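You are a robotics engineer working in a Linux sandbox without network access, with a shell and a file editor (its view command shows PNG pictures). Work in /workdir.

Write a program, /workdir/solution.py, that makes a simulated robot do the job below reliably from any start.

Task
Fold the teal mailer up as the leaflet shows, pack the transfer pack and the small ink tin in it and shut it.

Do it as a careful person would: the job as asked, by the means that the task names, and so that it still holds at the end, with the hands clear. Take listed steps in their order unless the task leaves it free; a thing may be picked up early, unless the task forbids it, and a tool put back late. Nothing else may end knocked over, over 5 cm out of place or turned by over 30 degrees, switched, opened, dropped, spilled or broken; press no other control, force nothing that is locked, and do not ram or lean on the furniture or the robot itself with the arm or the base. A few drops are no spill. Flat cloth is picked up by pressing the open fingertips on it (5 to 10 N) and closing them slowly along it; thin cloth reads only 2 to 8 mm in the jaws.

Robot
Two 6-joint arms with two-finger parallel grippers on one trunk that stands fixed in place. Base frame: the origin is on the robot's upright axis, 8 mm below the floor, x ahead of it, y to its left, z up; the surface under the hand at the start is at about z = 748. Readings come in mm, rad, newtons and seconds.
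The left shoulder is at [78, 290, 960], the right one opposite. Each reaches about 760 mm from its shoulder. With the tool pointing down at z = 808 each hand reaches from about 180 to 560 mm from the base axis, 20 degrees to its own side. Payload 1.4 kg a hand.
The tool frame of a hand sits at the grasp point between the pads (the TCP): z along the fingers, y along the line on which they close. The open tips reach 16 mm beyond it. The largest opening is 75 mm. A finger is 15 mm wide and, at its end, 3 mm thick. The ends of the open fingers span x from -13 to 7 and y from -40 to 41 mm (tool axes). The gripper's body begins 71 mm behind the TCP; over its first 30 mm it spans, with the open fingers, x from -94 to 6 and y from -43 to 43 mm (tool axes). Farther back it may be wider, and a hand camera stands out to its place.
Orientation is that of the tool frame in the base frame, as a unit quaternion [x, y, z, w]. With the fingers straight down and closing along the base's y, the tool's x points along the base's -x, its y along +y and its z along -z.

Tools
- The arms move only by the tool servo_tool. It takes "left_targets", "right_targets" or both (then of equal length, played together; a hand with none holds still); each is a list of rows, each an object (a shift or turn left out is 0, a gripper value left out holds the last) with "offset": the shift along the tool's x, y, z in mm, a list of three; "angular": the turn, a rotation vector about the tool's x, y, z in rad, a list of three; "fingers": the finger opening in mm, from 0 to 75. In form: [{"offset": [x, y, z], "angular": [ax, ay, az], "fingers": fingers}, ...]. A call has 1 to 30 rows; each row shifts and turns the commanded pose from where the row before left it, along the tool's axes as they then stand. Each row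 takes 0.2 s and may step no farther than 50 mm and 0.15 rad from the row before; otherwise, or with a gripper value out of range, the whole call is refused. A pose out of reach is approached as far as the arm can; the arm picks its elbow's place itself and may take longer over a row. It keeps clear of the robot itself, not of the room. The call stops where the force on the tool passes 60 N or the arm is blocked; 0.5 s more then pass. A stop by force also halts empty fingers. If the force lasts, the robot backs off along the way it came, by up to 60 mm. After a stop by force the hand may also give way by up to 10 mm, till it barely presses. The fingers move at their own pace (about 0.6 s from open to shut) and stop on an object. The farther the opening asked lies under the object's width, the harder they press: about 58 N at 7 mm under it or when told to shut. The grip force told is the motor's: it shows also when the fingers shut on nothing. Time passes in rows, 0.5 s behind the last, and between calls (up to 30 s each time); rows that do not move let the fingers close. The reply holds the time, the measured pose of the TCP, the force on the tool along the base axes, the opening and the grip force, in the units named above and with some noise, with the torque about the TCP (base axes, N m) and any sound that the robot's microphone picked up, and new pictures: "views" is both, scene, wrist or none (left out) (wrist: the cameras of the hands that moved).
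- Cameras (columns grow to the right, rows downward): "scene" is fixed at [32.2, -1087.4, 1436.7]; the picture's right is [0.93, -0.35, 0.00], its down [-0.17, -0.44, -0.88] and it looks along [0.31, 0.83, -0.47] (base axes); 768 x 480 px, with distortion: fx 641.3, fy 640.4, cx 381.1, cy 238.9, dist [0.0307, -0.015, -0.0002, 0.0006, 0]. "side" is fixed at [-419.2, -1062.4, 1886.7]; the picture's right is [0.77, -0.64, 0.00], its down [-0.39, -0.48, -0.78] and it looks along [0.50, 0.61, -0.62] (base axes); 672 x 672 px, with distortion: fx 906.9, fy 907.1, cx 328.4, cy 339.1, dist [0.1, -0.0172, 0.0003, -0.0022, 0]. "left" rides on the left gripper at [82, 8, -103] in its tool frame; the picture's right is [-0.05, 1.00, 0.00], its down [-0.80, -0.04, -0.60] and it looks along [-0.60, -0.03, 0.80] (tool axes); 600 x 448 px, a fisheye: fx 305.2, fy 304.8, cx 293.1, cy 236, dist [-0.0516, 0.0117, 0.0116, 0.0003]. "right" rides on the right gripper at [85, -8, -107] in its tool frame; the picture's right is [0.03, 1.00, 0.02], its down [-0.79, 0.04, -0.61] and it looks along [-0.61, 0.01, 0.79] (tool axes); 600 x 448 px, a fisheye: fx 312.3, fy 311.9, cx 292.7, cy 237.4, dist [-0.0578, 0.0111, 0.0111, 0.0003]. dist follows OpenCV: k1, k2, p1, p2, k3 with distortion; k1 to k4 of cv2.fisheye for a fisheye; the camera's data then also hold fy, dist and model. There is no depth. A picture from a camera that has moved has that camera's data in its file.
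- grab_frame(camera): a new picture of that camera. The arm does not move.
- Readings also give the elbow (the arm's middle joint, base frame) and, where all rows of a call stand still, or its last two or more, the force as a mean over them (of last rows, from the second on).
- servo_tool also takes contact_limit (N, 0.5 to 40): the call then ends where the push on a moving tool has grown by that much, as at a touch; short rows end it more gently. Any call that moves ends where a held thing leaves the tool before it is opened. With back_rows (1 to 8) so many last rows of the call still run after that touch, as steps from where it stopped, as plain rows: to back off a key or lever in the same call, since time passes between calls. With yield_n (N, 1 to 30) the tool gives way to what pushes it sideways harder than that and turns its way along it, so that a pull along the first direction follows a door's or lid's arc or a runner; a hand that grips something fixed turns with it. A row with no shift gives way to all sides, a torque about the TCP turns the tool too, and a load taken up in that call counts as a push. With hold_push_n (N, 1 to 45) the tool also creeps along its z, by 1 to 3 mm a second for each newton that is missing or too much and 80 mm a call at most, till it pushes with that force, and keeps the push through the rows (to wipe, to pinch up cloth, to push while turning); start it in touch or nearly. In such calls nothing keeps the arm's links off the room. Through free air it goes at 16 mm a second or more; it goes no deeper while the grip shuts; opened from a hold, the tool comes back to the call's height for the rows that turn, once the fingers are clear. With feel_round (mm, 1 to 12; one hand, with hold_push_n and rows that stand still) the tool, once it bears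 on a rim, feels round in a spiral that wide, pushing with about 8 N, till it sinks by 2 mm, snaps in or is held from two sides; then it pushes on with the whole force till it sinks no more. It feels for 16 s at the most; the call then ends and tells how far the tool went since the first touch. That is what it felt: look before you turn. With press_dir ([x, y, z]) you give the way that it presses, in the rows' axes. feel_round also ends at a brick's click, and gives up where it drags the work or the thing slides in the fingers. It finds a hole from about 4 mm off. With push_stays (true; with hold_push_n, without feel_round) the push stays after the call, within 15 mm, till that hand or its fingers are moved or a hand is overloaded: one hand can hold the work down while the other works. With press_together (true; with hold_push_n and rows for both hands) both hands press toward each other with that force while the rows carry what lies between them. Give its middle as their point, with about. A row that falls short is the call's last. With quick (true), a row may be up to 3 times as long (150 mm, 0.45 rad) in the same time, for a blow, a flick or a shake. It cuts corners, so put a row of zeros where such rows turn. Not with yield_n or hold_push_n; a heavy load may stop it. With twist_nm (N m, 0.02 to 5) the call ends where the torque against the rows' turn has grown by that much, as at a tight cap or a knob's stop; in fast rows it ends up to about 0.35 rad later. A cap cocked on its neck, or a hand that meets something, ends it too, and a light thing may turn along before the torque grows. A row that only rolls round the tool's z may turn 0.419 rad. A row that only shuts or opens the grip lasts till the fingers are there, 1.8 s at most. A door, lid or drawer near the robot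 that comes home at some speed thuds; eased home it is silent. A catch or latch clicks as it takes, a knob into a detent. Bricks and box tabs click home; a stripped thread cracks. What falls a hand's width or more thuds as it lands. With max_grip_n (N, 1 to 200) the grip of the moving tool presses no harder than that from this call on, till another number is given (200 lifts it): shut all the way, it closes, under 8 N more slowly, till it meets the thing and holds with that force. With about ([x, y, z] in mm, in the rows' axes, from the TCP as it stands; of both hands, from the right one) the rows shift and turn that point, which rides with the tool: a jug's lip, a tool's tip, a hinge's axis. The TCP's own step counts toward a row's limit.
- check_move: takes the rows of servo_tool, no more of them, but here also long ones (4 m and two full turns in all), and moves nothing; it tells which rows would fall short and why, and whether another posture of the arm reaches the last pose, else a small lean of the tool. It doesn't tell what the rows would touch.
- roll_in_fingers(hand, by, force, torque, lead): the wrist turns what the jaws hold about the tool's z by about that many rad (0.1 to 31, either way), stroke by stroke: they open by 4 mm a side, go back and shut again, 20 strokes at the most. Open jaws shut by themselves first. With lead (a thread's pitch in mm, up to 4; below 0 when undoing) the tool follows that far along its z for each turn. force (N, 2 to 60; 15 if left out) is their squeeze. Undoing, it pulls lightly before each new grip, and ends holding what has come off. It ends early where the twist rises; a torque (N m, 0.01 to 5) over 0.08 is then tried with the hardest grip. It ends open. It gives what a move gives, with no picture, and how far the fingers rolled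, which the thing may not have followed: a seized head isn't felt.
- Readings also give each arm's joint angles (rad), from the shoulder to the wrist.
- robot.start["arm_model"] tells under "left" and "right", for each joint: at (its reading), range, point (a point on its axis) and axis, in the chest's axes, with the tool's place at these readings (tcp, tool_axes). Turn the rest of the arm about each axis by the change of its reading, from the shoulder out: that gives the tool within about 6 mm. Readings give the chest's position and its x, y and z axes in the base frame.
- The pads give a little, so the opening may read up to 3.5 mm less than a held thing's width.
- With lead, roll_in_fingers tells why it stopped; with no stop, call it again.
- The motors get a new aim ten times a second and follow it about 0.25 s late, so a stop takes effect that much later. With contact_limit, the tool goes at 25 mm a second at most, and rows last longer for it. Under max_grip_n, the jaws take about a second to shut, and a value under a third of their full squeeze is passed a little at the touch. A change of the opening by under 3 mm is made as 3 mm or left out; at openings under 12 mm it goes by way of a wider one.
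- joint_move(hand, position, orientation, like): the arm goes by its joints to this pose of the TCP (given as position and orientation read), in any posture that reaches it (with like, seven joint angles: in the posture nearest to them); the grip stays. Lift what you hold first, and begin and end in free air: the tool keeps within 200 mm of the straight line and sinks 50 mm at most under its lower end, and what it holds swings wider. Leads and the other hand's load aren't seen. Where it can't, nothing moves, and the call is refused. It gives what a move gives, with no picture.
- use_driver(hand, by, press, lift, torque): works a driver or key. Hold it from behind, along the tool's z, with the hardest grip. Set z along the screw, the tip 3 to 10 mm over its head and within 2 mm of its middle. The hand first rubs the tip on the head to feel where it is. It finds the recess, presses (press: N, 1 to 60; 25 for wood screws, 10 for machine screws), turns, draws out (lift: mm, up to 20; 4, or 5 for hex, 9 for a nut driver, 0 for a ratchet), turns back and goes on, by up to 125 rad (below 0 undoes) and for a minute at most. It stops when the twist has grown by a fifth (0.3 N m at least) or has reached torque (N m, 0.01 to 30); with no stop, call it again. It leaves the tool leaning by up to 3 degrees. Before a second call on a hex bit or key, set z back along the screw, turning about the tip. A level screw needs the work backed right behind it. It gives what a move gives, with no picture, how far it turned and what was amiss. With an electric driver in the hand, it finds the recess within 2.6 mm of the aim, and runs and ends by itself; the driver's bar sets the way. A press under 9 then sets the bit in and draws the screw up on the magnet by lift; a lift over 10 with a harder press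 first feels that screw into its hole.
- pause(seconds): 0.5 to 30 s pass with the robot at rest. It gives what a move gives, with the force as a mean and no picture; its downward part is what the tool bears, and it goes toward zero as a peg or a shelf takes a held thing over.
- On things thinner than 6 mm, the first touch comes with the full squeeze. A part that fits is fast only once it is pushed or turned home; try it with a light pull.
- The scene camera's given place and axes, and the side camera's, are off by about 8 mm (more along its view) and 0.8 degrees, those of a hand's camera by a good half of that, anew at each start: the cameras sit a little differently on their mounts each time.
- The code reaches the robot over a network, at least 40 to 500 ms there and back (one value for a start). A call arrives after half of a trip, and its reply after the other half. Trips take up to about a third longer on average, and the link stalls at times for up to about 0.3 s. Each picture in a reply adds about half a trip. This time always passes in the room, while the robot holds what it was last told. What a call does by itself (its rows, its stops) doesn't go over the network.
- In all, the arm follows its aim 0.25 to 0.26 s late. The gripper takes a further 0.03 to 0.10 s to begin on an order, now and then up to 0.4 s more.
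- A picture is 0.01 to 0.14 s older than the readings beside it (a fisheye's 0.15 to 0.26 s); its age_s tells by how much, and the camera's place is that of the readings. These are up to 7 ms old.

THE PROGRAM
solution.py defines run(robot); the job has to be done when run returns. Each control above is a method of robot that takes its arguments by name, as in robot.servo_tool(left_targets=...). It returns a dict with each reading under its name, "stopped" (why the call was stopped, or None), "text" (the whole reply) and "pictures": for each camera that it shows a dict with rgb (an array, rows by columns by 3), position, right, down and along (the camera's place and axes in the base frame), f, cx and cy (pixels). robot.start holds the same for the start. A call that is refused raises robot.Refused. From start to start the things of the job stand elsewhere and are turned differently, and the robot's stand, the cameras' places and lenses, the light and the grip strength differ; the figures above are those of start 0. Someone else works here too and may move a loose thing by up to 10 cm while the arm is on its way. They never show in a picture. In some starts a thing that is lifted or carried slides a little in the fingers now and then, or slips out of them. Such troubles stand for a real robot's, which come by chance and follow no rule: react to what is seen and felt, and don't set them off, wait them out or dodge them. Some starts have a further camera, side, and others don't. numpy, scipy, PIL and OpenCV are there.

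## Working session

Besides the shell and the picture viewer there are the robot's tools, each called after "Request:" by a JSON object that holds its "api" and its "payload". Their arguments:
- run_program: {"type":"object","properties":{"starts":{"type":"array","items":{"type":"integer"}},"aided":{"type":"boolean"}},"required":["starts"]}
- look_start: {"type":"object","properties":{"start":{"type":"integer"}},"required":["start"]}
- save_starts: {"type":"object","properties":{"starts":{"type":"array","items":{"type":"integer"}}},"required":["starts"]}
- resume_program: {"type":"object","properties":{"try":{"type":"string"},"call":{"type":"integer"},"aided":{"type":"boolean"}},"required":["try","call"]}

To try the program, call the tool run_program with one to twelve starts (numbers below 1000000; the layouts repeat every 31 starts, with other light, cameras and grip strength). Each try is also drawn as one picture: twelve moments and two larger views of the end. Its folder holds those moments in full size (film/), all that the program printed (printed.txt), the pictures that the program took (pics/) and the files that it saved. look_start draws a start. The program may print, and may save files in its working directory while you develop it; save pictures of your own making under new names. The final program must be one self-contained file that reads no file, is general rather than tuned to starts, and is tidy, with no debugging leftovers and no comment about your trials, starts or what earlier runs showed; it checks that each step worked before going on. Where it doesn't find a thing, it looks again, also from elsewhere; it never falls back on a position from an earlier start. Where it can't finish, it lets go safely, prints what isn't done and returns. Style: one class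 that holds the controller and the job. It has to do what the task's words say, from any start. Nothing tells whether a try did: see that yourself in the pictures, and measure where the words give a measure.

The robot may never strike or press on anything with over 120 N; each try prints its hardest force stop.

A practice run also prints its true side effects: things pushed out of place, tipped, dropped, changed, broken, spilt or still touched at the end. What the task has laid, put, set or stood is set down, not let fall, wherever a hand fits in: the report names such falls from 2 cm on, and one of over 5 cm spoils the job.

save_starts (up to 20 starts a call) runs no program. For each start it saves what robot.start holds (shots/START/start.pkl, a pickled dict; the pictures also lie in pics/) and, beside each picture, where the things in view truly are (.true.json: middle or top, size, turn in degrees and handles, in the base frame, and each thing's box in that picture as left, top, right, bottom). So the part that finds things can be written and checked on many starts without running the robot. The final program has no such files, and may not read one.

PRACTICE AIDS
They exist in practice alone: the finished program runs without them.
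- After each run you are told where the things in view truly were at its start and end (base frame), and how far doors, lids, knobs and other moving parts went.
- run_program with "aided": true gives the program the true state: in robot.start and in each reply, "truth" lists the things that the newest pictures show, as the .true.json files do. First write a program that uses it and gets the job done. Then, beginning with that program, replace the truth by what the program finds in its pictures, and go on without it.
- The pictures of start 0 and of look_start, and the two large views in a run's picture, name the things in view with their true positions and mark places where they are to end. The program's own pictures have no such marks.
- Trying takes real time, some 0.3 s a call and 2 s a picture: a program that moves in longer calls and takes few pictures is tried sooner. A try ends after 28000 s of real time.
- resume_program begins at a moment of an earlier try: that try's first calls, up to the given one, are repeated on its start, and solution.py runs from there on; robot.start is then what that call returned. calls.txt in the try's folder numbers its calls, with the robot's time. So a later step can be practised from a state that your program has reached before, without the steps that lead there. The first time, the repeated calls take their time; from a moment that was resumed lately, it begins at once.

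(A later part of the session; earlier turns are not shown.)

```bash
cd /workdir && ls && wc -l src/*.py && cat src/p7_job.py
```

```text
L
S
T
dev
pics
runs
shots
solution.py
src
start0
v
   271 src/p1_geometry.py
   323 src/p20_vision.py
   110 src/p21_tracking.py
    85 src/p22_strokes.py
   247 src/p3_motion.py
   151 src/p4_seeing.py
   251 src/p5_placing.py
   418 src/p6_folding.py
   143 src/p7_job.py
  1999 total

    def shut(self, hand):
        if self.angles["lid"] < 68:
            if self.angles["tuck"] < 45:
                self.crease_tuck(hand)
            else:
                self.steady(OTHER[hand])
            self.look(hand)
        self.go(hand, self.stance(hand, (130, -20, 235), aim(0, 32, 0), 60), slack=60)
        if self.angles["lid"] < 68:
            self.tuck_in(hand)
        self.let_go([OTHER[hand]])
        self.press_lid(hand)

    # ---------------------------------------------------------- the whole job

    def handle(self):
        """A hand and its stance for pinching something that stands upright on the mailer, if anything does."""
        for hand in HANDS:
            if f"{hand} outer" in self.locked:
                return hand, self.on_wall(hand, 44)
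        if self.angles["front"] > UPRIGHT:
            hand = HANDS[int(self.floor[1, 3] < 0)]
            tool = rot([(90 - self.angles["front"]) * DEG, 0, 0]) @ aim(0, 15, 0)
            return hand, self.stance(hand, placed("front", (40, -98, 0), self.angles), tool, 44)
        for hand in HANDS:
            angle = self.angles[f"{hand} wing"]
            if angle > UPRIGHT:
                tool = rot([0, (90 - angle) * DEG, 0]) @ aim(-90, 35, -90)
                return hand, self.stance(hand, placed("right wing", (120, 185, 0), {"right wing": angle}), tool, 44)

    def bring_back(self):
        """Drags the mailer back to its work place; while it is flat, slides it there."""
        if not self.handle():
            self.find_blank()
            return self.place_blank()
        self.target[2, 3] = self.floor[2, 3]
        way = self.target @ inv(self.floor)
        if self.angles["lid"] > 0 and self.packed:
            for hand in HANDS:
                self.steady(hand, 5)
            self.move({hand: [goal._replace(push=self.floor[:3, :3] @ (-6 * SIDE[hand], 0, -2))] for hand, goal in self.goal.items()})
            self.move({hand: [Stance(way @ place, opening, push + 2.6 * unit((way @ place - place)[:3, 3]))] * 3
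                       for hand, (place, opening, push) in self.goal.items()}, 14, slack=30)
        else:
            hand, stance = self.handle()
            self.park(OTHER[hand])
            self.pinch(hand, stance, grip=25)
            there = Stance(way @ stance.pose, 0, stance.push)
            self.go(hand, raised(self.goal[hand], 4), raised(there, 4), there, step=14, slack=30)
        self.floor = self.target.copy()

    def filled(self):
        """How much of the box's floor, in square mm, the last pictures show covered by something that isn't teal."""
        points = apply(self.floor, np.mgrid[-84:85:4, -48:49:4, 14:15].reshape(3, -1).T)
        poses, votes = panel_poses(self.floor, self.angles), 0
        for view in self.views:
            shown = card_depth(poses, view["pose"][:3, 3], points) > 1
            votes = votes + shown * sample(view["evidence"], project(view, points))
        return 16 * np.sum(votes < -0.5)

    def pack(self, name, x, aside):
        before = self.filled()
        for _ in range(TRIES):
            self.attempt((), self.put_in, name, x, aside)
            if self.filled() > before + 700:
                return self.packed.add(name)

    def open_steps(self):
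        """What is still to do, in order: for each step its name, the parts that it moves, its method and arguments."""
        angles = self.angles
        unrolled = [hand for hand in ("right", "left") if f"{hand} outer" not in self.locked]
        clear = distance_from(draw_blank([self.floor, self.target])) - 50
        for name in self.in_way(clear + 25) if unrolled else ():
            yield f"move the {name} out of the way", (), self.set_aside, name, clear
        if angles["lid"] < 68 and self.astray() > (self.leeway if self.handle() else 35):
            yield "bring the mailer within reach", (), self.bring_back
        for hand in HANDS:
            if angles["back"] < 15 and angles[f"{hand} wing"] < UPRIGHT:
                yield f"crease the lid's {hand} wing", [f"{hand} wing"], self.crease, hand, "wing"
        if angles["front"] < UPRIGHT and max(angles[f"{hand} front ear"] for hand in HANDS) < 60:
            parts = ["front", "right front ear", "left front ear"]
            yield "raise the front wall", parts, self.lift_front if angles["front"] < 15 else self.raise_front, "right"
        for hand in unrolled[::-1]:
            if angles[f"{hand} front ear"] < (UPRIGHT if angles["back"] < 15 else 55) and angles[f"{hand} outer"] < 15:
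                yield f"turn the {hand} front ear in", [f"{hand} front ear"], self.turn_ear, hand
        for hand in HANDS:
            if angles["back"] < 15 and angles[f"{hand} back ear"] < UPRIGHT:
                yield f"turn the {hand} back ear in", [f"{hand} back ear"], self.crease, hand, "back ear"
        for hand in unrolled:
            yield f"roll the {hand} wall over the ears", ["back", "front", f"{hand} wall"], self.fold_side, hand
        for name, x, aside in ((PACK, -30, 0), (TIN, 52, 6)):
            if name not in self.packed:
                yield f"put the {name} in", (), self.pack, name, x, aside
        if angles["lid"] < 86:
            yield "shut the lid", ["lid"], self.shut, "left"

    def find_mailer(self, parts):
        """Looks for the mailer from high up, whatever has become of it, and then from near by."""
        for turn, named in ((40, parts), (10, parts), (45, FOLD_CHOICES), (-25, FOLD_CHOICES)):
            with suppress(*self.failures):
                self.look_out(turn, turn)
                self.measure(HANDS, named)
                return self.look(at=named)
        raise RuntimeError("the mailer was lost from sight")

    def attempt(self, parts, step, *arguments):
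        """Takes a step, and then looks at what has come of it."""
        self.leeway = LEEWAY
        try:
            step(*arguments)
            self.look(at=parts)
        except self.failures as trouble:
            if "reach" in str(trouble):
                self.leeway = LEEWAY / 3
            self.recover(trouble)
            self.find_mailer(parts)
        self.spot(self.views)

    def work(self):
        taken = []
        while step := next(self.open_steps(), None):
            self.retries = taken.count(step[0])
            if self.retries > TRIES:
                raise RuntimeError(f"it didn't work to {step[0]}")
            taken.append(step[0])
            self.attempt(*step[1:])

    def run(self):
        try:
            self.survey()
            self.place_blank()
            self.attempt((), self.calibrate)
            self.work()
            print("The mailer is folded, packed and shut.")
        except self.failures as trouble:
            left = ["the whole job"] if self.target is None else [step[0] for step in self.open_steps()]
            print(f"Giving up: {trouble}. Not done: {'; '.join(left)}.")
        self.release()


def run(robot):
    MailerJob(robot).run()
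```

```bash
cd /workdir && cat src/p6_folding.py
```

```text
    # ---------------------------------------------------------- bending card

    def hold(self, hand, spot, tool):
        """Presses the mailer on the table at a spot, and has the other hand's camera measure it there."""
        down, before = self.stance(hand, (*spot, 3), tool, push=-UP), self.floor
        self.go(hand, raised(down, 75), raised(down, 12), slack=40)
        self.go(hand, pushing(down, 0), pushing(down, 20), step=12)
        self.look(OTHER[hand])
        if apart(before, self.floor) > 18:
            raise RuntimeError("the mailer has moved")

    def pinch(self, hand, stance, approach=60, grip=200):
        """Brings the open fingers to a stance along their length, and shuts them on the card between them."""
        shut = stance._replace(opening=0)
        self.go(hand, drawn_back(stance, approach), slack=30)
        self.go(hand, stance, stance._replace(opening=12), *[shut] * (3 if grip == 200 else 6), max_grip_n=grip)
        if not 1 < self.width(hand) < 15:
            raise RuntimeError("the fingers didn't catch the card")

    def let_go(self, hands=HANDS):
        for hand in hands:
            if self.goal[hand].opening == 0 and self.width(hand) > 1:
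                self.withdraw(hand)
            elif self.goal[hand].push.any():
                back = drawn_back(self.goal[hand], 25)
                self.go(hand, pushing(self.goal[hand], 0), back, raised(back, 55), slack=60)

    def shortfall(self, hand):
        """The force that it takes to keep the fingertips as far from their goal as they are."""
        tip, points, axes = forward(self.chain[hand], self.aimed[hand])
        lever = np.cross(axes, tip[:3, 3] - points)
        return np.linalg.solve(lever.T @ (lever / STIFFNESS[:, None]), (self.goal[hand].pose - self.tip(hand))[:3, 3])

    def braced(self, hand, stances, step=14):
        """Moves a hand while the other, if it is pressing the mailer down, pushes back against it."""
        held = self.goal[OTHER[hand]]
        counter = [held._replace(push=np.r_[-0.7 * s.push[:2], held.push[2]]) for s in stances]
        self.move({hand: stances, **({OTHER[hand]: counter} if held.push[2] < 0 else {})}, step)

    def bend(self, hand, stance_at, stages, force=2.5, most=20.0):
        """Pushes a panel along a path, stage by stage, learning from the hand's lag how hard to push.

        The path's stances carry the direction of the push.
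        """
        for a, b in zip(stages, stages[1:]):
            self.braced(hand, [pushing(stance_at(angle), force) for angle in ((a + b) / 2, b)])
            force = np.clip(force + self.shortfall(hand) @ stance_at(b).push + 0.7, 1, most)

    def unbend(self, hand, stance_at, start, end):
        """Goes back along the path with the panel as it springs back."""
        force = np.linalg.norm(self.goal[hand].push)
        self.braced(hand, [pushing(stance_at(start + share * (end - start)), force * max(0, 0.8 - share))
                           for share in np.linspace(0.2, 1, 5)], 20)

    def pry(self, hand, edge_at, lean=8, grab=9.6):
        """Lifts a flat panel by one fingertip against its edge, far enough for its crease to keep a set."""
        def at(angle, out=0, rise=0, inward=0, down=0):
            point = edge_at(angle) + (out, 0, rise + height)
            return self.stance(hand, point, rot([0, 5 * DEG, 0]) @ aim(-90, lean, -90), 60, -1, (-inward, 0, -down))

        height = -1.2
        self.travel(hand, at(0, 13, 30))
        self.go(hand, at(0, 13, 3), at(0, 13, down=4), at(0, 13, down=4), step=10)
        height += np.clip((self.tip(hand) - self.goal[hand].pose)[2, 3] + 1, -6, 2)
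        self.go(hand, at(0, 4, down=2))
        grab *= 1 + 0.12 * min(self.retries, 3)
        stages = ((0, grab / 3, 2), (0, grab / 1.5, 2), (0, grab, 2), (0, grab, 1), (12, grab, 0), (25, grab, 0.08 * grab),
                  (45, 0.88 * grab, 0.35 * grab), (60, 0.62 * grab, 0.45 * grab), (75, 3, 3), (75, 2.5, 2), (45, 0, 0))
        self.braced(hand, [at(angle, 0, 0, inward, down) for angle, inward, down in stages] + [at(34, 12)])

    def behind(self, hand, on_flap, lean, angle, out=0, ramp=0):
        """The stance whose outer finger pushes a flap inward. on_flap(back from its edge, z, angle) is a point on the flap."""
        over, past = np.interp(angle, (70, 95), (0, 1)), max(angle - 90, 0) * DEG
        point = (1 - over) * (on_flap(0, -2, angle) + (out - 0.35 * ramp, 0, -14)) + over * on_flap(14, -4, angle)
        tool = rot([0, (np.interp(angle, (90, 150), (10, 22)) + ramp) * DEG, 0]) @ aim(-90, lean, -90)
        return self.stance(hand, point, tool, np.interp(angle, (70, 130), (70, 25)), -1, (-np.cos(past), 0, -np.sin(past)))

    def turn_over(self, hand, stance_at, start, top):
        """Pushes a flap inward from one angle to another, and lets it spring back."""
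        self.bend(hand, stance_at, [start] + [a for a in (50, 85, 120, 150, 177) if start < a < top] + [top], force=1.5)
        self.unbend(hand, stance_at, top, top / 3)
        self.go(hand, raised(stance_at(top / 3), 50))

    def crease(self, hand, flap):
        """Folds a wing or a back ear of the flat blank right over, so that it springs back to upright."""
        def on_flap(back, z, angle):
            return placed(f"right {flap}", (edge - back, y, z), {f"right {flap}": angle})

        def at(angle, out=0):
            return self.behind(hand, on_flap, lean, angle, out)

        edge, y, lean, grab, spot, tool = {"wing": (146.5, 196, 35, 11.5, (55, 160), aim(-60, 34, -35)),
                                           "back ear": (157, 88, 14, 9, (40, 66), aim(-80, 24, -25))}[flap]
        self.hold(OTHER[hand], spot, tool)
        low = min(self.angles[f"{hand} {flap}"] - 8, 60)
        if low < 13:
            self.pry(hand, lambda angle: on_flap(0, 0, angle), lean, grab)
            low = 17
        else:
            self.travel(hand, raised(at(low, 12), 50))
        self.go(hand, pushing(at(low + 3, 12), 0), pushing(at(low), 0))
        self.turn_over(hand, at, low, 178)
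        self.angles[f"{hand} {flap}"] = 90.0

    def lift_front(self, hand):
        """Raises the front wall a little by its ear."""
        ear = "right front ear"

        def at(angle, opening=0, out=0, bent=48):
            tool = rot([-angle * DEG, 0, 0]) @ rot([0, 42 * DEG, 0]) @ aim(-90, 12, -90)
            return self.stance(hand, placed(ear, (135 + out, -90, 0), {"front": angle, ear: bent}), tool, opening)

        self.hold(OTHER[hand], (20, -10), aim(-90, 25, 0))
        if self.angles[f"{hand} front ear"] < 24:
            self.pry(hand, lambda angle: placed(ear, (157, -86, 0), {ear: angle}))
            self.angles[f"{hand} front ear"] = 40.0
            self.look(hand, at=[f"{hand} front ear"])
        start = self.angles[f"{hand} front ear"]
        if start < 24:
            return
        self.go(hand, raised(at(0, 40, 35, start), 25), at(0, 40, 35, start), at(0, 40, 0, start), at(0, 8), at(0), at(0), at(0))
        if self.width(hand) < 1:
            raise RuntimeError("the front wall's ear wasn't caught")
        self.go(hand, *[at(angle) for angle in (18, 36, 53, 53, 53, 40, 25)], at(25, 20), at(25, 20, 50))
        self.angles.update({"front": 25.0, f"{hand} front ear": 32.0})

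    def push_front(self, hand, top):
        """Pushes the front wall inward to an angle."""
        def at(angle, out=0):
            over, past = np.interp(angle, (70, 95), (0, 1)), max(angle - 90, 0) * DEG
            point = ((1 - over) * (placed("front", (22, -124.4, -2), {"front": angle}) - (0, out, 14))
                     + over * placed("front", (22, -111, -4), {"front": angle}))
            tool = rot([np.interp(angle, (90, 150), (10, 22)) * DEG, 0, 0]) @ aim(0, 42, 0)
            return self.stance(hand, point, tool, np.interp(angle, (70, 130), (70, 25)), 1, (0, np.cos(past), -np.sin(past)))

        start = min(self.angles["front"] - 2, 66)
        self.go(hand, raised(at(start, 12), 70), pushing(at(start, 12), 0))
        self.bend(hand, at, [start - 7] + [a for a in (45, 65, 85, 105, 125, 145, 162, 177) if start < a < top] + [top])
        self.unbend(hand, at, top, 0.4 * top)
        self.go(hand, raised(at(0.4 * top, 5), 70))
        self.angles["front"] = 0.5 * top

    def front_ear(self, hand, wall, ear, opening=0, roll=0, lean=8):
        """The stance that pinches a front ear from its top edge."""
        point = placed("right front ear", (141, -95, 0), {"front": wall, "right front ear": ear})
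        return self.stance(hand, point, rot([(90 - wall) * DEG, 0, 0]) @ aim(ear + roll, lean, ear), opening)

    def flatten_ear(self, hand):
        """Straightens the ear by which the front wall was lifted; bent inward, it would prop the wall up."""
        wall, ear = self.angles["front"], self.angles[f"{hand} front ear"]
        end = -min(1.2 * ear + 8, 42)
        way = [*np.linspace((wall, ear), (88, 10), 4), *np.linspace((88, 0), (88, end), 4), (88, end), (88, -5), (70, -2), (wall, 0)]
        self.pinch(hand, self.front_ear(hand, wall, ear, 46), 42)
        self.go(hand, *[self.front_ear(hand, *angles) for angles in way])
        self.withdraw(hand, 45)
        self.angles[f"{hand} front ear"] = 0.0

    def raise_front(self, hand):
        """Folds the front wall right over, so that it springs back to upright. That bends its ears outward."""
        parts = ["front", f"{hand} front ear"]
        self.hold(OTHER[hand], (35, 25), aim(-70, 36, -5))
        if self.angles["front"] < 38:
            self.push_front(hand, 95)
            self.look(hand, at=parts)
        if self.angles[f"{hand} front ear"] > 7:
            self.flatten_ear(hand)
            self.look(hand, at=parts)
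        self.push_front(hand, 178)
        self.angles.update({f"{side} front ear": -36.0 for side in HANDS})

    def turn_ear(self, hand):
        """Turns a front ear inward on the standing wall, pinched from above. The wrist needs two goes for all the way."""
        def at(angle, opening=0):
            return self.front_ear(hand, wall, angle, opening, -180 * (end > 90), 0)

        self.hold(OTHER[hand], (52, 25), aim(-80, 34, -5))
        wall, ear = self.angles["front"], self.angles[f"{hand} front ear"]
        start, end = (max(ear, -45), 43) if ear < -6 else (max(ear, 18), 162)
        rest = 0.56 * end - 6
        self.pinch(hand, at(start, 46))
        self.go(hand, *[at(angle) for angle in np.linspace(start, end, 8)], at(end), at(end))
        self.go(hand, *[at(angle) for angle in np.linspace(end, rest, 5)], at(rest, 20), raised(at(rest, 20), 60))
        self.angles[f"{hand} front ear"] = rest

    def back_ear(self, hand, angle, lean, opening=0, out=0, press=0):
        """The stance that pinches an upright back ear, with the back wall at an angle."""
        tool = aim(-90, lean, -90)
        point = placed("right back ear", (124, 94, 0), {"back": angle, "right back ear": 90}) - out * tool[:, 2]
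        return self.stance(hand, point, tool, opening, push=-press * UP)

    def between_wings(self, hand):
        return self.stance(hand, (50, 30, 135), aim(-85, 38, -70))

    def lay_lid_back(self, hand, end):
        """Bends the lid back on the held back wall, which takes the wings out of the hands' way."""
        def at(angle, force=0):
            tilt = (self.angles["back"] + angle) * DEG
            point = placed("lid", (15, 205, 3), {"back": self.angles["back"], "lid": angle})
            return self.stance(hand, point, aim(-85, 38, -70), push=(0, force * np.sin(tilt), -force * np.cos(tilt)))

        start, clear = self.angles["lid"], self.between_wings(hand)
        if start > end / 2 + 5:
            self.go(hand, clear, at(start + 12))
            self.go(hand, at(start - 23, 2.5), at(end, 3.5), at(end, 3.5), at(end / 2), step=14)
            self.angles["lid"] = end / 2
            self.go(hand, clear)

    def raise_back(self, hand):
        """Raises the back wall by its ears, hand over hand. The given hand is left holding it upright."""
        first, start = OTHER[hand], self.angles["back"] - self.angles["floor"]
        half = max(start, 44)
        if start < half:
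            self.move({first: [self.back_ear(first, start, 8, 50, 70)], hand: [self.back_ear(hand, half, 25, 0, 90)]}, slack=40)
            self.pinch(first, self.back_ear(first, start, 8, 50))
            self.go(first, *[self.back_ear(first, a, 8 + a - start, press=4) for a in np.linspace(start, half, 4)])
            self.angles.update(floor=0.0, back=half)
            self.lay_lid_back(hand, -56)
        self.pinch(hand, self.back_ear(hand, half, half - 41, 50), 70)
        if start < half:
            lean = 8 + half - start
            self.go(first, *[self.back_ear(first, half, lean, opening) for opening in (0, 40)],
                    self.back_ear(first, half, min(lean, 35), 40, 100), self.between_wings(first))
        self.go(hand, *[self.back_ear(hand, a, a - 41, press=a / 5 - 3) for a in np.linspace(half, 91, 5)])
        self.angles.update(floor=0.0, back=88.0)
        self.lay_lid_back(first, -75)

    def swing_back(self, hand, by):
        """Turns the held back wall inward by some degrees."""
        self.go(hand, self.swung(hand, PANELS["back"][1], (by, 0, 0)))
        self.angles["back"] += by

    def lift_side(self, hand, tipping):
        """Gets a finger under a flat side's edge while the other hand tips the box by some degrees, and pushes the side up."""
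        def on_flap(back, z, angle):
            return placed("right inner", (234 - back, 8, z), {"right outer": angle / 2, "right top": angle / 4, "right inner": angle / 4})

        def at(angle, out=0):
            return self.behind(hand, on_flap, 25, angle, out, np.interp(angle, (30, 70), (20, 0)))

        holder = OTHER[hand]
        held = self.goal[holder]
        self.travel(hand, raised(at(15, 26), 60))
        self.go(hand, pushing(at(15, 26), 0))
        self.go(holder, self.swung(holder, (103, 0, 0), (0, tipping, 0)))
        self.go(hand, pushing(at(15), 0), at(17), step=12)
        self.move({holder: [held], hand: [pushing(at(30), 1.5)]}, 8)
        self.turn_over(hand, at, 30, 135)
        self.angles.update(zip(FOLD_CHOICES[f"{hand} wall"][0], (44.0, 2.0, 2.0)))

    def roll_side(self, hand):
        """Rolls a side wall over the ears with the open fingers astride it, and squeezes it."""
        def at(x, z, lean, opening, inward=0, down=0):
            deep = np.interp(z, (17, 44), (1, 0)) * (x < 120)
            tool = rot([0, lean * DEG, 0]) @ aim(-90, 38 + 8 * deep, -90)
            return self.stance(hand, (x, 34 * deep - 6, z), tool, opening, -1, (-inward, 0, -down))

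        tall = np.interp(self.angles[f"{hand} top"] + self.angles[f"{hand} inner"], (12, 50), (20, 0))
        self.go(hand, raised(at(270, 22, 40, 50), 78), at(270, 22 + tall, 40, 50))
        self.braced(hand, [at(215, 28 + tall, 40, 50), at(170, 42 + tall, 40, 56, 1.5), at(130, 44 + tall, 40, 62, 3, 1),
                           at(106, 48, 40, 62, 5, 3)])
        self.braced(hand, [at(106, 45, 20, 60, 4, 3.5), at(106, 43, 5, 53, 3, 3.5), at(107, 36, 0, 44, 3, 3),
                           at(108, 28, -2, 35, 2, 2), at(108, 17, -4, 30, 1, 1.5)], 6)
        self.braced(hand, [at(108, 15, -4, 30, 1, 1), at(105, 15, -4, 12)] + [at(101, 15, -4, 0)] * 4, 8)
        for lean in (2, 6, 10):
            if self.width(hand) > 11:    # rocking the hand lifts the inner wall where its tabs stick on the floor
                self.braced(hand, [at(101, 15, angle, 0) for angle in (lean, lean, lean, -3, -3)], 8)
        if self.width(hand) < 14:
            self.seat_tabs(hand)
        self.withdraw(hand)
        self.angles.update(self.squared(hand))

    def seat_tabs(self, hand):
        """Presses on a squeezed side wall with the palm, harder and harder till its tabs click. The fingers only guide it."""
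        palm = self.stance(hand, (100, 28, 14), aim(-90, 46, -90), push=(0, 0.12, -1))
        self.go(hand, pushing(palm, 3), *[pushing(palm, 19)] * 2, bearing=100)
        for count in range(12):
            self.shut_on(hand, 1)
            if count and self.reply[f"{hand}_grasp_force"] < 12:
                break
        for count, force in enumerate(TAB_FORCES):
            if self.clicks >= 2:
                break
            if count < 3 and not self.locked:
                self.swing_back(OTHER[hand], -2)    # held leaning in, the back wall jams the inner wall
            self.go(hand, *[pushing(palm, force)] * 7, bearing=100)
        self.go(hand, pushing(palm, 0), bearing=100)

    def squared(self, hand):
        """The creases that a locked side wall holds, and their angles."""
        return dict.fromkeys(["front", "back"] + [f"{hand} {part}" for part in ("outer", "top", "inner", "front ear", "back ear")], 89.6)

    def press_side(self, hand, force):
        """Presses on a rolled side wall from above."""
        top = self.stance(hand, (99, -8, WALL + 3), aim(0), 44, push=-UP)
        self.go(hand, raised(top, 35), raised(top, 8))
        self.go(hand, pushing(top, 0), *[pushing(top, force)] * 3, pushing(top, 0), raised(top, 35), step=12)

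    def lock_side(self, hand):
        """Presses a side wall right home; the other one too once it is rolled, as holding the box by it lifts its tabs a little."""
        for side in HANDS if self.locked else [hand]:
            if self.locked:
                self.look()
            self.press_side(side, 28)
        self.angles.update(self.squared(hand))
        self.locked.update(self.squared(hand))
        self.clicks = 0

    def on_wall(self, hand, opening=0, tilt=0, press=0):
        """The stance that pinches a rolled side wall. Tilted inward, it keeps the box's far side down."""
        return self.stance(hand, (100, -5, 30), rot([0, -tilt * DEG, 0]) @ aim(-90, 20, -90), opening, push=-press * UP)

    def rolled(self, hand):
        outer, top, inner = (self.angles[name] for name in FOLD_CHOICES[f"{hand} wall"][0])
        return outer > 76 and top + inner > 140

    def fold_side(self, hand):
        """Rolls a side wall over the ears till its tabs click, while the other hand holds the box."""
        holder, rolls, pressed = OTHER[hand], 0, False
        by_wall = f"{holder} outer" in self.locked
        if by_wall:
            self.pinch(holder, self.on_wall(holder, 44), grip=25)
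            self.go(holder, self.on_wall(holder, 0, 3, 12))
        else:
            self.raise_back(holder)
        for count in range(12):
            self.look_at_side(hand)
            if self.rolled(hand) and (self.clicks >= 2 or (pressed and rolls >= 3)):
                return self.lock_side(hand)
            if self.angles["back"] < 89 and not self.rolled(hand):
                self.swing_back(holder, min(91 - self.angles["back"], 7))
            if self.rolled(hand) and not pressed:
                self.press_side(hand, 45)
                pressed = True
            elif np.dot([self.angles[name] for name in FOLD_CHOICES[f"{hand} wall"][0]], (1, 0.5, 0.5)) < 30:
                self.lift_side(hand, 5 + 3 * by_wall + min(count, 4))
            else:
                self.roll_side(hand)
                rolls, pressed = rolls + 1, False
        raise RuntimeError(f"the {hand} wall didn't lock")

    def withdraw(self, hand, by=90):
        """Opens the fingers and draws them back along their length."""
        eased, opening = pushing(self.goal[hand], 0), min(75, self.width(hand) + 21)
        self.go(hand, eased)
        self.goal[hand] = eased._replace(opening=self.width(hand))
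        self.go(hand, *[eased._replace(opening=opening)] * 2, Stance(eased.pose @ shift(-0.15 * by, 0, -by), opening, eased.push),
                slack=40, max_grip_n=200)

    # ---------------------------------------------------------- shutting

    def on_wing(self, hand, lid, lean, opening=0, out=0, press=0):
        tool = aim(-90, lean, -90)
        point = placed("right wing", (126, 200, 0), {"back": 90, "lid": lid, "right wing": 90}) - out * tool[:, 2]
        return self.stance(hand, point, tool, opening, push=-press * UP)

    def on_tuck(self, hand, lid, tuck, opening=0, out=0):
        point = placed("tuck", (25, 262 + out, 0), {"back": 90, "lid": lid, "tuck": tuck})
        return self.stance(hand, point, rot([(lid + tuck) * DEG, 0, 0]) @ aim(0, 22, 0), opening)

    def astride(self, hand, lid, tuck, opening, force=0, slant=0):
        """Open fingers over the tuck flap's crease. The near tip pushes on the flap, square or at a slant."""
        point = placed("tuck", (20, 287, -2), {"back": 90, "lid": lid, "tuck": tuck})
        tool = rot([max(0, lid - 29) * DEG, 0, 0]) @ aim(0, 36, 0)
        return self.stance(hand, point - 4 * tool[:, 2], tool, opening, 1, rot([(lid + tuck - slant) * DEG, 0, 0]) @ (0, -force, 0))

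    def steady(self, hand, force=14):
        """Holds the box down from outside, clear of the lid: one fingertip on a side wall's top, the other against its face."""
        def at(x, z, inward=0, down=0):
            return self.stance(hand, (x, -10, z), tool, 22, -1, (-inward, 0, -down))

        tool = rot([0, 70 * DEG, 0]) @ aim(-90, np.interp(self.floor[0, 3], (400, 520), (15, 40)), -90)
        self.go(hand, at(175, 115), at(125, 56), slack=40)
        self.go(hand, at(103, 55, 0.5), at(102, 53, 0.8), at(102, 45, 1, 3), *[at(103, 45, force / 8, force)] * 2, step=8)
        if (self.tip(hand) - self.goal[hand].pose)[2, 3] < -18:
            raise RuntimeError("the fingers slipped off the side wall")

    def crease_tuck(self, hand):
        """Bends the tuck flap, pinched by one hand, after the other has brought the lid up by its wing."""
        def wing(lid, *more, **named):
            return self.on_wing(helper, lid, 15 + lid - min(start, -30), *more, **named)

        helper, start, tuck = OTHER[hand], self.angles["lid"], self.angles["tuck"]
        self.pinch(helper, wing(start, 50))
        self.go(helper, *[wing(lid, press=4) for lid in np.linspace(start, 28, 6)], wing(16, press=2), slack=40)
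        self.angles.update(back=90, lid=14)
        self.go(hand, self.stance(hand, (150, 20, 250), aim(0, 32, 0), 50), slack=60)
        self.pinch(hand, self.on_tuck(hand, 14, tuck, 50))
        self.withdraw(helper, 50)
        self.steady(helper)
        self.go(hand, *[self.on_tuck(hand, *angles) for angles in ((12, 20), (6, 45), (0, 70), (-20, 100), (-50, 135), (-50, 135),
                                                                   (-25, 100), (0, 78), (14, 70), (3, 67))], slack=25)
        self.angles.update(lid=3, tuck=66)
        free = self.on_tuck(hand, 3, 67, 30, 55)
        self.go(hand, self.on_tuck(hand, 3, 67, 30), free, raised(free, 45), slack=25)

    def tuck_in(self, hand):
        """Folds the tuck flap right under between the open fingers, and swings it down behind the front wall."""
        def at(*more):
            return self.astride(hand, *more)

        lid, tuck = self.angles["lid"], self.angles["tuck"]
        self.go(hand, drawn_back(at(lid, tuck, 72), 45), slack=60)
        lids = np.minimum(lid + np.array([12, 22, 26, 28]), max(lid, 50))
        self.go(hand, drawn_back(at(lid, tuck, 72), 12), at(lid, tuck, 72), at(lids[0], tuck + 6, 72, 0.8), at(lids[1], tuck + 20, 72, 2),
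                at(lids[2], 105, 64, 3.2), at(lids[3], 123, 44, 3.8, 25), at(lids[3], 123, 44, 3.8, 45), step=10)
        self.braced(hand, [at(angle, 123, 44, 4.2, 60) for angle in np.linspace(lids[3], 70, 8)] + [at(70, 121, 44, 4.2, 75)] * 2, 10)

    def press_lid(self, hand):
        """Presses the lid down with the far fingertip, while the near one lets the tuck flap go."""
        def at(lid, lean, opening, down=0):
            tool = rot([lean * DEG, 0, 0]) @ aim(0, 30, 0)
            return self.stance(hand, placed("lid", (20, 205, -2), {"back": 90, "lid": lid}) - 3 * tool[:, 2], tool, opening, -1, -down * UP)

        self.go(hand, at(70, 30, 44, 5), at(72, 15, 50, 5), at(76, 8, 64, 5), at(82, 5, 64, 4),
                *[at(90, 5, 64, down) for down in (4, 8, 12, 12, 0)], step=10)
        self.angles.update(lid=90, tuck=90)
        self.go(hand, raised(at(90, 5, 64), 50), raised(at(90, 5, 75), 170), step=25)
```

```bash
cd /workdir && cat src/p3_motion.py && cat dev/whole.py && cat dev/mk.sh && cat T
```

```text
# ------------------------------------------------------------------ the job

Stance = namedtuple("Stance", "pose opening push")    # the fingertips' pose, the gap between them, their force
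SIDE = {"left": -1, "right": 1}
OTHER = {"left": "right", "right": "left"}
MOST_STRAIN = 0.26                                    # rad that a joint's aim may lie beyond its place
TABLE_Z, TABLE_Z_SPREAD = 742.0, 8.0
WORK_X = 400.0                                        # how far ahead of the robot the mailer is handiest
LEEWAY = 17.0                                         # how far it may stray from there
THING_GRIP = 14.0
TAB_FORCES = (24, 26, 30, 38, 45, 51, 51)             # the pushes that are tried in turn on a side wall's tabs
UPRIGHT = 73.0                                        # degrees from which a flap or wall counts as standing
TRIES = 5
# Where the cameras look from: the left hand's turn, the right hand's, and their roll.
LOOKOUTS = ((45, 45, 0), (5, 5, 0), (-45, -45, 0), (20, 20, -85), (20, 20, 0), (72, -15, 0), (20, -70, 0), (-70, 20, 0), (-15, 72, 0))
FRONT = flat_pose(0, 0, 0, -90)                       # the base frame, turned like the mailer at work


def pushing(stance, factor):
    return stance._replace(push=factor * stance.push)


def raised(stance, height):
    return Stance(shift(z=height) @ stance.pose, stance.opening, np.zeros(3))


def drawn_back(stance, by):
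    return Stance(stance.pose @ shift(z=-by), stance.opening, np.zeros(3))


def moved(stance, by):
    return stance._replace(pose=shift(*by) @ stance.pose)


def unpack(hand, stance):
    """A stance as numbers to go straight between: place, lean, the camera's heading, opening, push."""
    across = np.cross(-UP, stance.pose[:3, 2])
    lean = unit(across) * np.arctan2(np.linalg.norm(across), -stance.pose[2, 2])
    home = -140 * SIDE[hand]
    side = home + wrap(yaw_of(rot(-lean) @ stance.pose[:3, :3]) - home)
    return np.r_[stance.pose[:3, 3], lean, side, stance.opening, stance.push]


class MailerJob:
    """Drives both arms and does the job. A step that goes wrong raises RuntimeError."""

    def __init__(self, robot):
        self.robot = robot
        self.reply = robot.start
        self.chain = {hand: arm_chain(robot.start, hand) for hand in HANDS}
        self.errors = {hand: ERROR_MEAN.copy() for hand in HANDS}
        self.mount = {hand: inv(self.read_pose(hand)) @ camera_pose(robot.start["pictures"][hand]) for hand in HANDS}
        self.gains = {hand: white_balance(robot.start["pictures"][hand]) for hand in HANDS}
        self.droop = {hand: np.zeros(6) for hand in HANDS}
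        self.command, self.aimed, self.lag, self.goal = {}, {}, {}, {}
        for hand in HANDS:
            self.take_over(hand)
        self.failures = (RuntimeError, robot.Refused)
        self.views, self.sightings, self.placements, self.things = [], [], [], {}
        self.floor = self.target = self.ground = self.room = self.source = None
        self.angles, self.locked, self.packed = dict(FLAT), set(), set()
        self.clicks, self.retries, self.leeway = 0, 0, LEEWAY

    # ---------------------------------------------------------- moving

    def read_pose(self, hand):
        turn = Rotation.from_quat(self.reply[f"{hand}_orientation"]).as_matrix()
        return pose(turn, self.reply[f"{hand}_position"]) @ TIP

    def joints(self, hand):
        free = {**self.chain[hand], "range": self.chain[hand]["range"] + (-1, 1)}
        return inverse(free, self.read_pose(hand), np.array(self.reply[f"{hand}_joint angles"])[JOINTS])[0]

    def tip(self, hand):
        return true_tip(self.chain[hand], self.errors[hand], self.joints(hand))

    def width(self, hand):
        return self.reply[f"{hand}_gripper_width"]

    def take_over(self, hand):
        """Goes on from where the arm has got to."""
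        self.command[hand], self.aimed[hand], self.lag[hand] = self.read_pose(hand), self.joints(hand), np.zeros(6)
        self.goal[hand] = Stance(self.tip(hand), self.width(hand), np.zeros(3))

    def catch_up(self, hand):
        """Allows for rows that the robot has cut short, which leave its commanded pose elsewhere than planned."""
        self.command[hand] = self.read_pose(hand) @ inv(forward(self.chain[hand], self.aimed[hand])[0]) @ self.command[hand]
        self.aimed[hand] = self.joints(hand)

    def stance(self, hand, point, tool, opening=0, finger=0, push=(0, 0, 0), frame=None):
        """A stance given for the right hand in the mailer's frame; the left hand gets its mirror image.

        With finger (1 or -1, along the tool's y) the point is that finger's tip, else the middle.
        """
        mirror = (self.floor if frame is None else frame) @ np.diag([SIDE[hand], 1, 1, 1])
        local = pose(tool, point) @ shift(y=-finger * opening / 2)
        return Stance(mirror @ local @ np.diag([1, SIDE[hand], 1, 1]), opening, mirror[:3, :3] @ push)

    def swung(self, hand, point, turn):
        """A hand's present stance, turned about a point by a rotation vector in degrees; both as for the right hand."""
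        mirror, goal = self.floor @ np.diag([SIDE[hand], 1, 1, 1]) @ shift(*point), self.goal[hand]
        return goal._replace(pose=mirror @ pose(rot(np.multiply(turn, DEG)), (0, 0, 0)) @ inv(mirror) @ goal.pose)

    def solve(self, hand, target, q):
        """The motor angles near q that truly put the fingertips at a pose, and by how much they miss it."""
        chain, errors = self.chain[hand], self.errors[hand]
        error = joint_error(chain, errors, q)
        links, miss = inverse({**chain, "range": chain["range"] + error[:, None]}, inv(twist(errors[10:16])) @ target, q + error)
        return links - joint_error(chain, errors, links - joint_error(chain, errors, links)), miss

    def posture(self, hand, target, near, slack, lead):
        """Motor angles for a pose, with the hand leant by a few degrees if the arm's length or the trunk asks for that."""
        nearly = []
        for lean in sorted(np.linspace(-9, 9, 13), key=abs):
            q, miss = self.solve(hand, pose(rot([0, lean * DEG, 0]) @ target[:3, :3], target[:3, 3]), near)
            if miss <= slack and not meets_trunk(self.chain[hand], q + lead):
                if miss <= 5:
                    return q
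                nearly.append((miss + abs(lean), q))
        if not nearly:
            raise RuntimeError(f"the {hand} hand can't reach {target[:3, 3].round()}")
        return min(nearly, key=lambda found: found[0])[1]

    def homeward(self, hand, point):
        """The heading from a point to a hand's shoulder, and how far that is."""
        x, y, _ = self.chain[hand]["point"][0] - point
        return np.arctan2(y, x) / DEG, np.hypot(x, y)

    def easy_posture(self, hand, stance):
        """Joint angles well within their ranges, with the arm turned toward a stance."""
        chain, home = self.chain[hand], self.homeward(hand, stance.pose[:3, 3])[0]
        easy = pose(aim(home, 15, home), chain["point"][0] * (1, 1, 0) - 380 * heading(home) + 880 * UP)
        return inverse(chain, easy, chain["at"], 60)[0]

    def plan(self, hand, stances, slack, bearing):
        """For each stance a servo row, allowing for the joints' friction and softness, and the arm's state after it."""
        chain, q, lag, command = self.chain[hand], self.aimed[hand], self.lag[hand], self.command[hand]
        (_, opening, push), rows = self.goal[hand], []
        for stance, following in zip(stances, stances[1:] + stances[-1:]):
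            before, q = q, self.posture(hand, stance.pose, q, slack, lag + self.droop[hand])
            tip, points, axes = forward(chain, q)
            give = np.cross(axes, apply(tip, (0, 0, -bearing)) - points) / STIFFNESS[:, None]
            lag = np.clip(lag + 2 * (q - before) + 0.5 * give @ (stance.push - push), -FRICTION_LAG, FRICTION_LAG)
            strain = give @ stance.push
            while np.abs(strain).max() > (0.05 if meets_trunk(chain, q + strain) else MOST_STRAIN):
                strain *= 0.97
            step = TIP @ inv(command) @ forward(chain, q + lag + strain + self.droop[hand])[0] @ inv(TIP)
            step = blend(np.eye(4), step, 1 / max(1, np.linalg.norm(step[:3, 3]) / 49, np.linalg.norm(rotvec(step)) / 0.148))
            command, push = command @ inv(TIP) @ step @ TIP, stance.push
            row, change = {"offset": step[:3, 3].tolist(), "angular": rotvec(step).tolist()}, abs(stance.opening - opening)
            if change >= 4 or (change > 0.5 and following.opening == stance.opening):
                opening = row["fingers"] = float(np.clip(stance.opening, 0, 75))
            rows.append((row, (q, lag, command, stance)))
        return rows

    def play(self, plans, options):
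        """Sends the hands' planned rows. Returns how many of them were run and, if not all, why."""
        done, trouble, count = 0, "", max(map(len, plans.values()))
        while done < count and not trouble:
            targets = {f"{hand}_targets": [row for row, _ in plan[done:done + 30]] for hand, plan in plans.items()}
            self.reply = self.robot.servo_tool(**targets, **options)
            self.clicks += str(self.reply.get("heard")).count("click")
            trouble = self.reply["stopped"] or "; ".join(f"{key}: {why}" for key, why in self.reply.items() if "out of reach" in key)
            last = re.search(r"row (\d+)", trouble)
            done = min(count, done + (int(last[1]) if last else 30))
            for hand, plan in plans.items():
                self.aimed[hand], self.lag[hand], self.command[hand], self.goal[hand] = plan[done - 1][1]
        return done, trouble

    def move(self, paths, step=35, sliding=3, slack=5, bearing=0, **options):
        """Takes one or both hands through their stances, together and on straight lines.

        sliding: how often to go on when the robot stops because card has slid between the fingers;
        slack: by how much the arm may fall short of a pose; bearing: how far behind the fingertips the hand pushes.
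        """
        dense = {hand: [self.goal[hand]] for hand in paths}
        for k in range(max(map(len, paths.values()))):
            legs = {hand: (dense[hand][-1], path[min(k, len(path) - 1)]) for hand, path in paths.items()}
            ends = {hand: [unpack(hand, stance) for stance in leg] for hand, leg in legs.items()}
            count = 1 + int(max(max(np.linalg.norm(d[:3]) / step, (np.linalg.norm(d[3:6]) + abs(d[6]) * DEG) / 0.125,
                                    abs(d[7]) / min(step, 20), np.linalg.norm(d[8:]) / 3)
                                for d in (b - a for a, b in ends.values())))
            for hand, (a, b) in ends.items():
                dense[hand] += [Stance(pose(rot(x[3:6]) @ aim(x[6]), x[:3]), x[7], x[8:])
                                for x in np.linspace(a, b, count + 1)[1:-1]] + [legs[hand][1]]
        done, trouble = self.play({hand: self.plan(hand, stances[1:], slack, bearing) for hand, stances in dense.items()}, options)
        if self.reply["stopped"] and trouble:
            rest = {hand: dense[hand][done:] if hand in paths else [self.goal[hand]] for hand in HANDS}
            for hand in HANDS:
                self.take_over(hand)
            if sliding and "left the tool" in trouble:
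                return self.move(rest, step, sliding - 1, slack, bearing)
        elif trouble:
            for hand in paths:
                self.catch_up(hand)
            if all(float(mm) < 10 and float(rad) < 0.1 for mm, rad in re.findall(r"by ([\d.]+) mm and ([\d.]+) rad", trouble)):
                return self.move({hand: stances[done + 1:] for hand, stances in dense.items()}, step, sliding, slack, bearing)
        if trouble:
            raise RuntimeError(f"a move was cut short ({trouble})")

    def go(self, hand, *stances, **options):
        self.move({hand: stances}, **options)

    def jump(self, hand, stance):
        """Goes to a stance in free air by the joints, which also makes the commanded pose known exactly."""
        q = self.solve(hand, stance.pose, self.easy_posture(hand, stance))[0]
        command = forward(self.chain[hand], q)[0]
        self.reply = self.robot.joint_move(hand=hand, position=(command @ inv(TIP))[:3, 3].tolist(),
                                           orientation=Rotation.from_matrix(command[:3, :3]).as_quat().tolist())
        self.aimed[hand], self.lag[hand], self.command[hand] = q, np.zeros(6), command
        self.goal[hand] = stance._replace(opening=self.goal[hand].opening)

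    def lookout(self, hand, turn=25, roll=0):
        """High over the table, by so many degrees toward the other hand, looking away from the shoulder or aside."""
        point = np.array([300, 60, 1000]) + 260 * heading(90 + turn)
        return self.stance(hand, point, aim(turn + roll - 90, 12, turn - 90), frame=FRONT)

    def travel(self, hand, stance):
        """Goes to a stance in free air by a way that stays high till the hand is nearly over it."""
        home, reach = self.homeward(hand, stance.pose[:3, 3])
        over = max(0, reach - 440) * heading(home) + np.clip((self.goal[hand].pose - stance.pose)[2, 3], 0, 120) * UP
        self.go(hand, *[moved(stance, over)][:int(over[2] > 20)], stance, step=36, slack=120)

    def park(self, hand):
        self.go(hand, self.lookout(hand, 0), slack=80)

    def release(self):
        """Eases off, lets go, and lifts both hands clear of everything, from wherever they have got to."""
        with suppress(*self.failures):
            self.move({hand: [Stance(self.tip(hand), self.goal[hand].opening, np.zeros(3))] for hand in HANDS}, slack=200)
        if self.source:
            with suppress(*self.failures):
                self.put_back()
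        for hand in sorted(HANDS, key=lambda h: -self.goal[h].pose[2, 3]):
            self.goal[hand] = self.goal[hand]._replace(opening=self.width(hand))
            opened = self.goal[hand]._replace(opening=min(75, self.width(hand) + 24))
            back = drawn_back(opened, 45)
            with suppress(*self.failures):
                self.move({hand: [opened, opened, back, raised(back, max(0, 990 - back.pose[2, 3]))]}, 25, slack=200, max_grip_n=200)
            with suppress(*self.failures):
                self.jump(hand, self.lookout(hand, 10))

    def recover(self, trouble):
        print(f"Trying again: {trouble}.")
        self.release()
import sys; sys.path.insert(0,'/workdir/dev')
from lab import *
@guarded
def run(robot):
    def short(s,name,*a): s.log({'slide':f"slide{a and a[0]}>{s.floor[:2,3].astype(int)}{yaw_of(s.floor):.0f}",'find_blank':f"={s.floor[:2,3].astype(int)}{yaw_of(s.floor):.0f}",'seat_tabs':f"tabs@{getattr(s,'top',0):.0f}"}.get(name,name))
    for n in('slide','find_blank','set_aside','rake','lift_side','seat_tabs','roll_side','press_side'): traced(n,short)
    go=MailerJob.go
    def g(s,h,*st,**k):
        if k.get('bearing') and st[-1].push.any(): s.top=-st[-1].push[2]
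        go(s,h,*st,**k)
    Lab.go=g
    s=Lab(robot); s.run()

#!/bin/bash
cd /workdir; cat src/p*.py > dev/core.py
#!/usr/bin/env python3
"""only what is out of the ordinary in the last n runs"""
import sys,glob,re,os,collections
usual={'turn_ear left':2,'turn_ear right':2}
for d in sorted(glob.glob('/workdir/runs/*'))[-int(sys.argv[1]):]:
    if not os.path.exists(d+'/log.txt'): continue
    L=[re.sub(r' +',' ',l.strip()) for l in open(d+'/log.txt')]; n=collections.Counter(); o=[]; call=0; cal=False; cur=''
    for l in L:
        if m:=re.match(r'\w+ (?:LOST )?(\d+)',l): call=m[1]
        if l.startswith('>> '):
            cur=l[3:]; n[cur]+=1; cal=True
            if n[cur]>usual.get(cur,1) or cur.startswith(('bring','set_')): o.append(f'@{call}>{cur}')
        elif not cal and not l.startswith('KEY'): o.append(l[:110])
        elif l.startswith(('TROUBLE','OFF')) or 'LOST' in l: o.append(l[:170])
        elif l.startswith('KEY') and 'heard' not in l and 'left the tool' not in l: o.append(re.sub(r'out of.*can ','',l)[4:90])
        elif l.startswith('KEY heard') and l[10:]!='click, click': o.append(l[4:])
        elif l in('lift_side','roll_side'):
            n[cur+l]+=1
            if n[cur+l]>1: o.append(f'@{call} {cur[10]}{l}')
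        elif l.startswith('tabs@') and int(l[5:])>26: o.append(l)
        elif 'ERR' in l:
            e=[x for x in re.findall(r'(\w+)([+-]\d+)',l.split('ERR')[1]) if abs(int(x[1]))>12 and x[0][1:] not in('t','i')]
            if e: o.append(f'@{call}ERR'+' '.join(map(''.join,e)))
    o=[x for i,x in enumerate(o) if not i or x[:40]!=o[i-1][:40]]
    print('##',d.split('/')[-1],' '.join(o).replace('left','L').replace('right','R')[:1300],open(d+'/err.txt').read() if os.path.exists(d+'/err.txt') else '')
```

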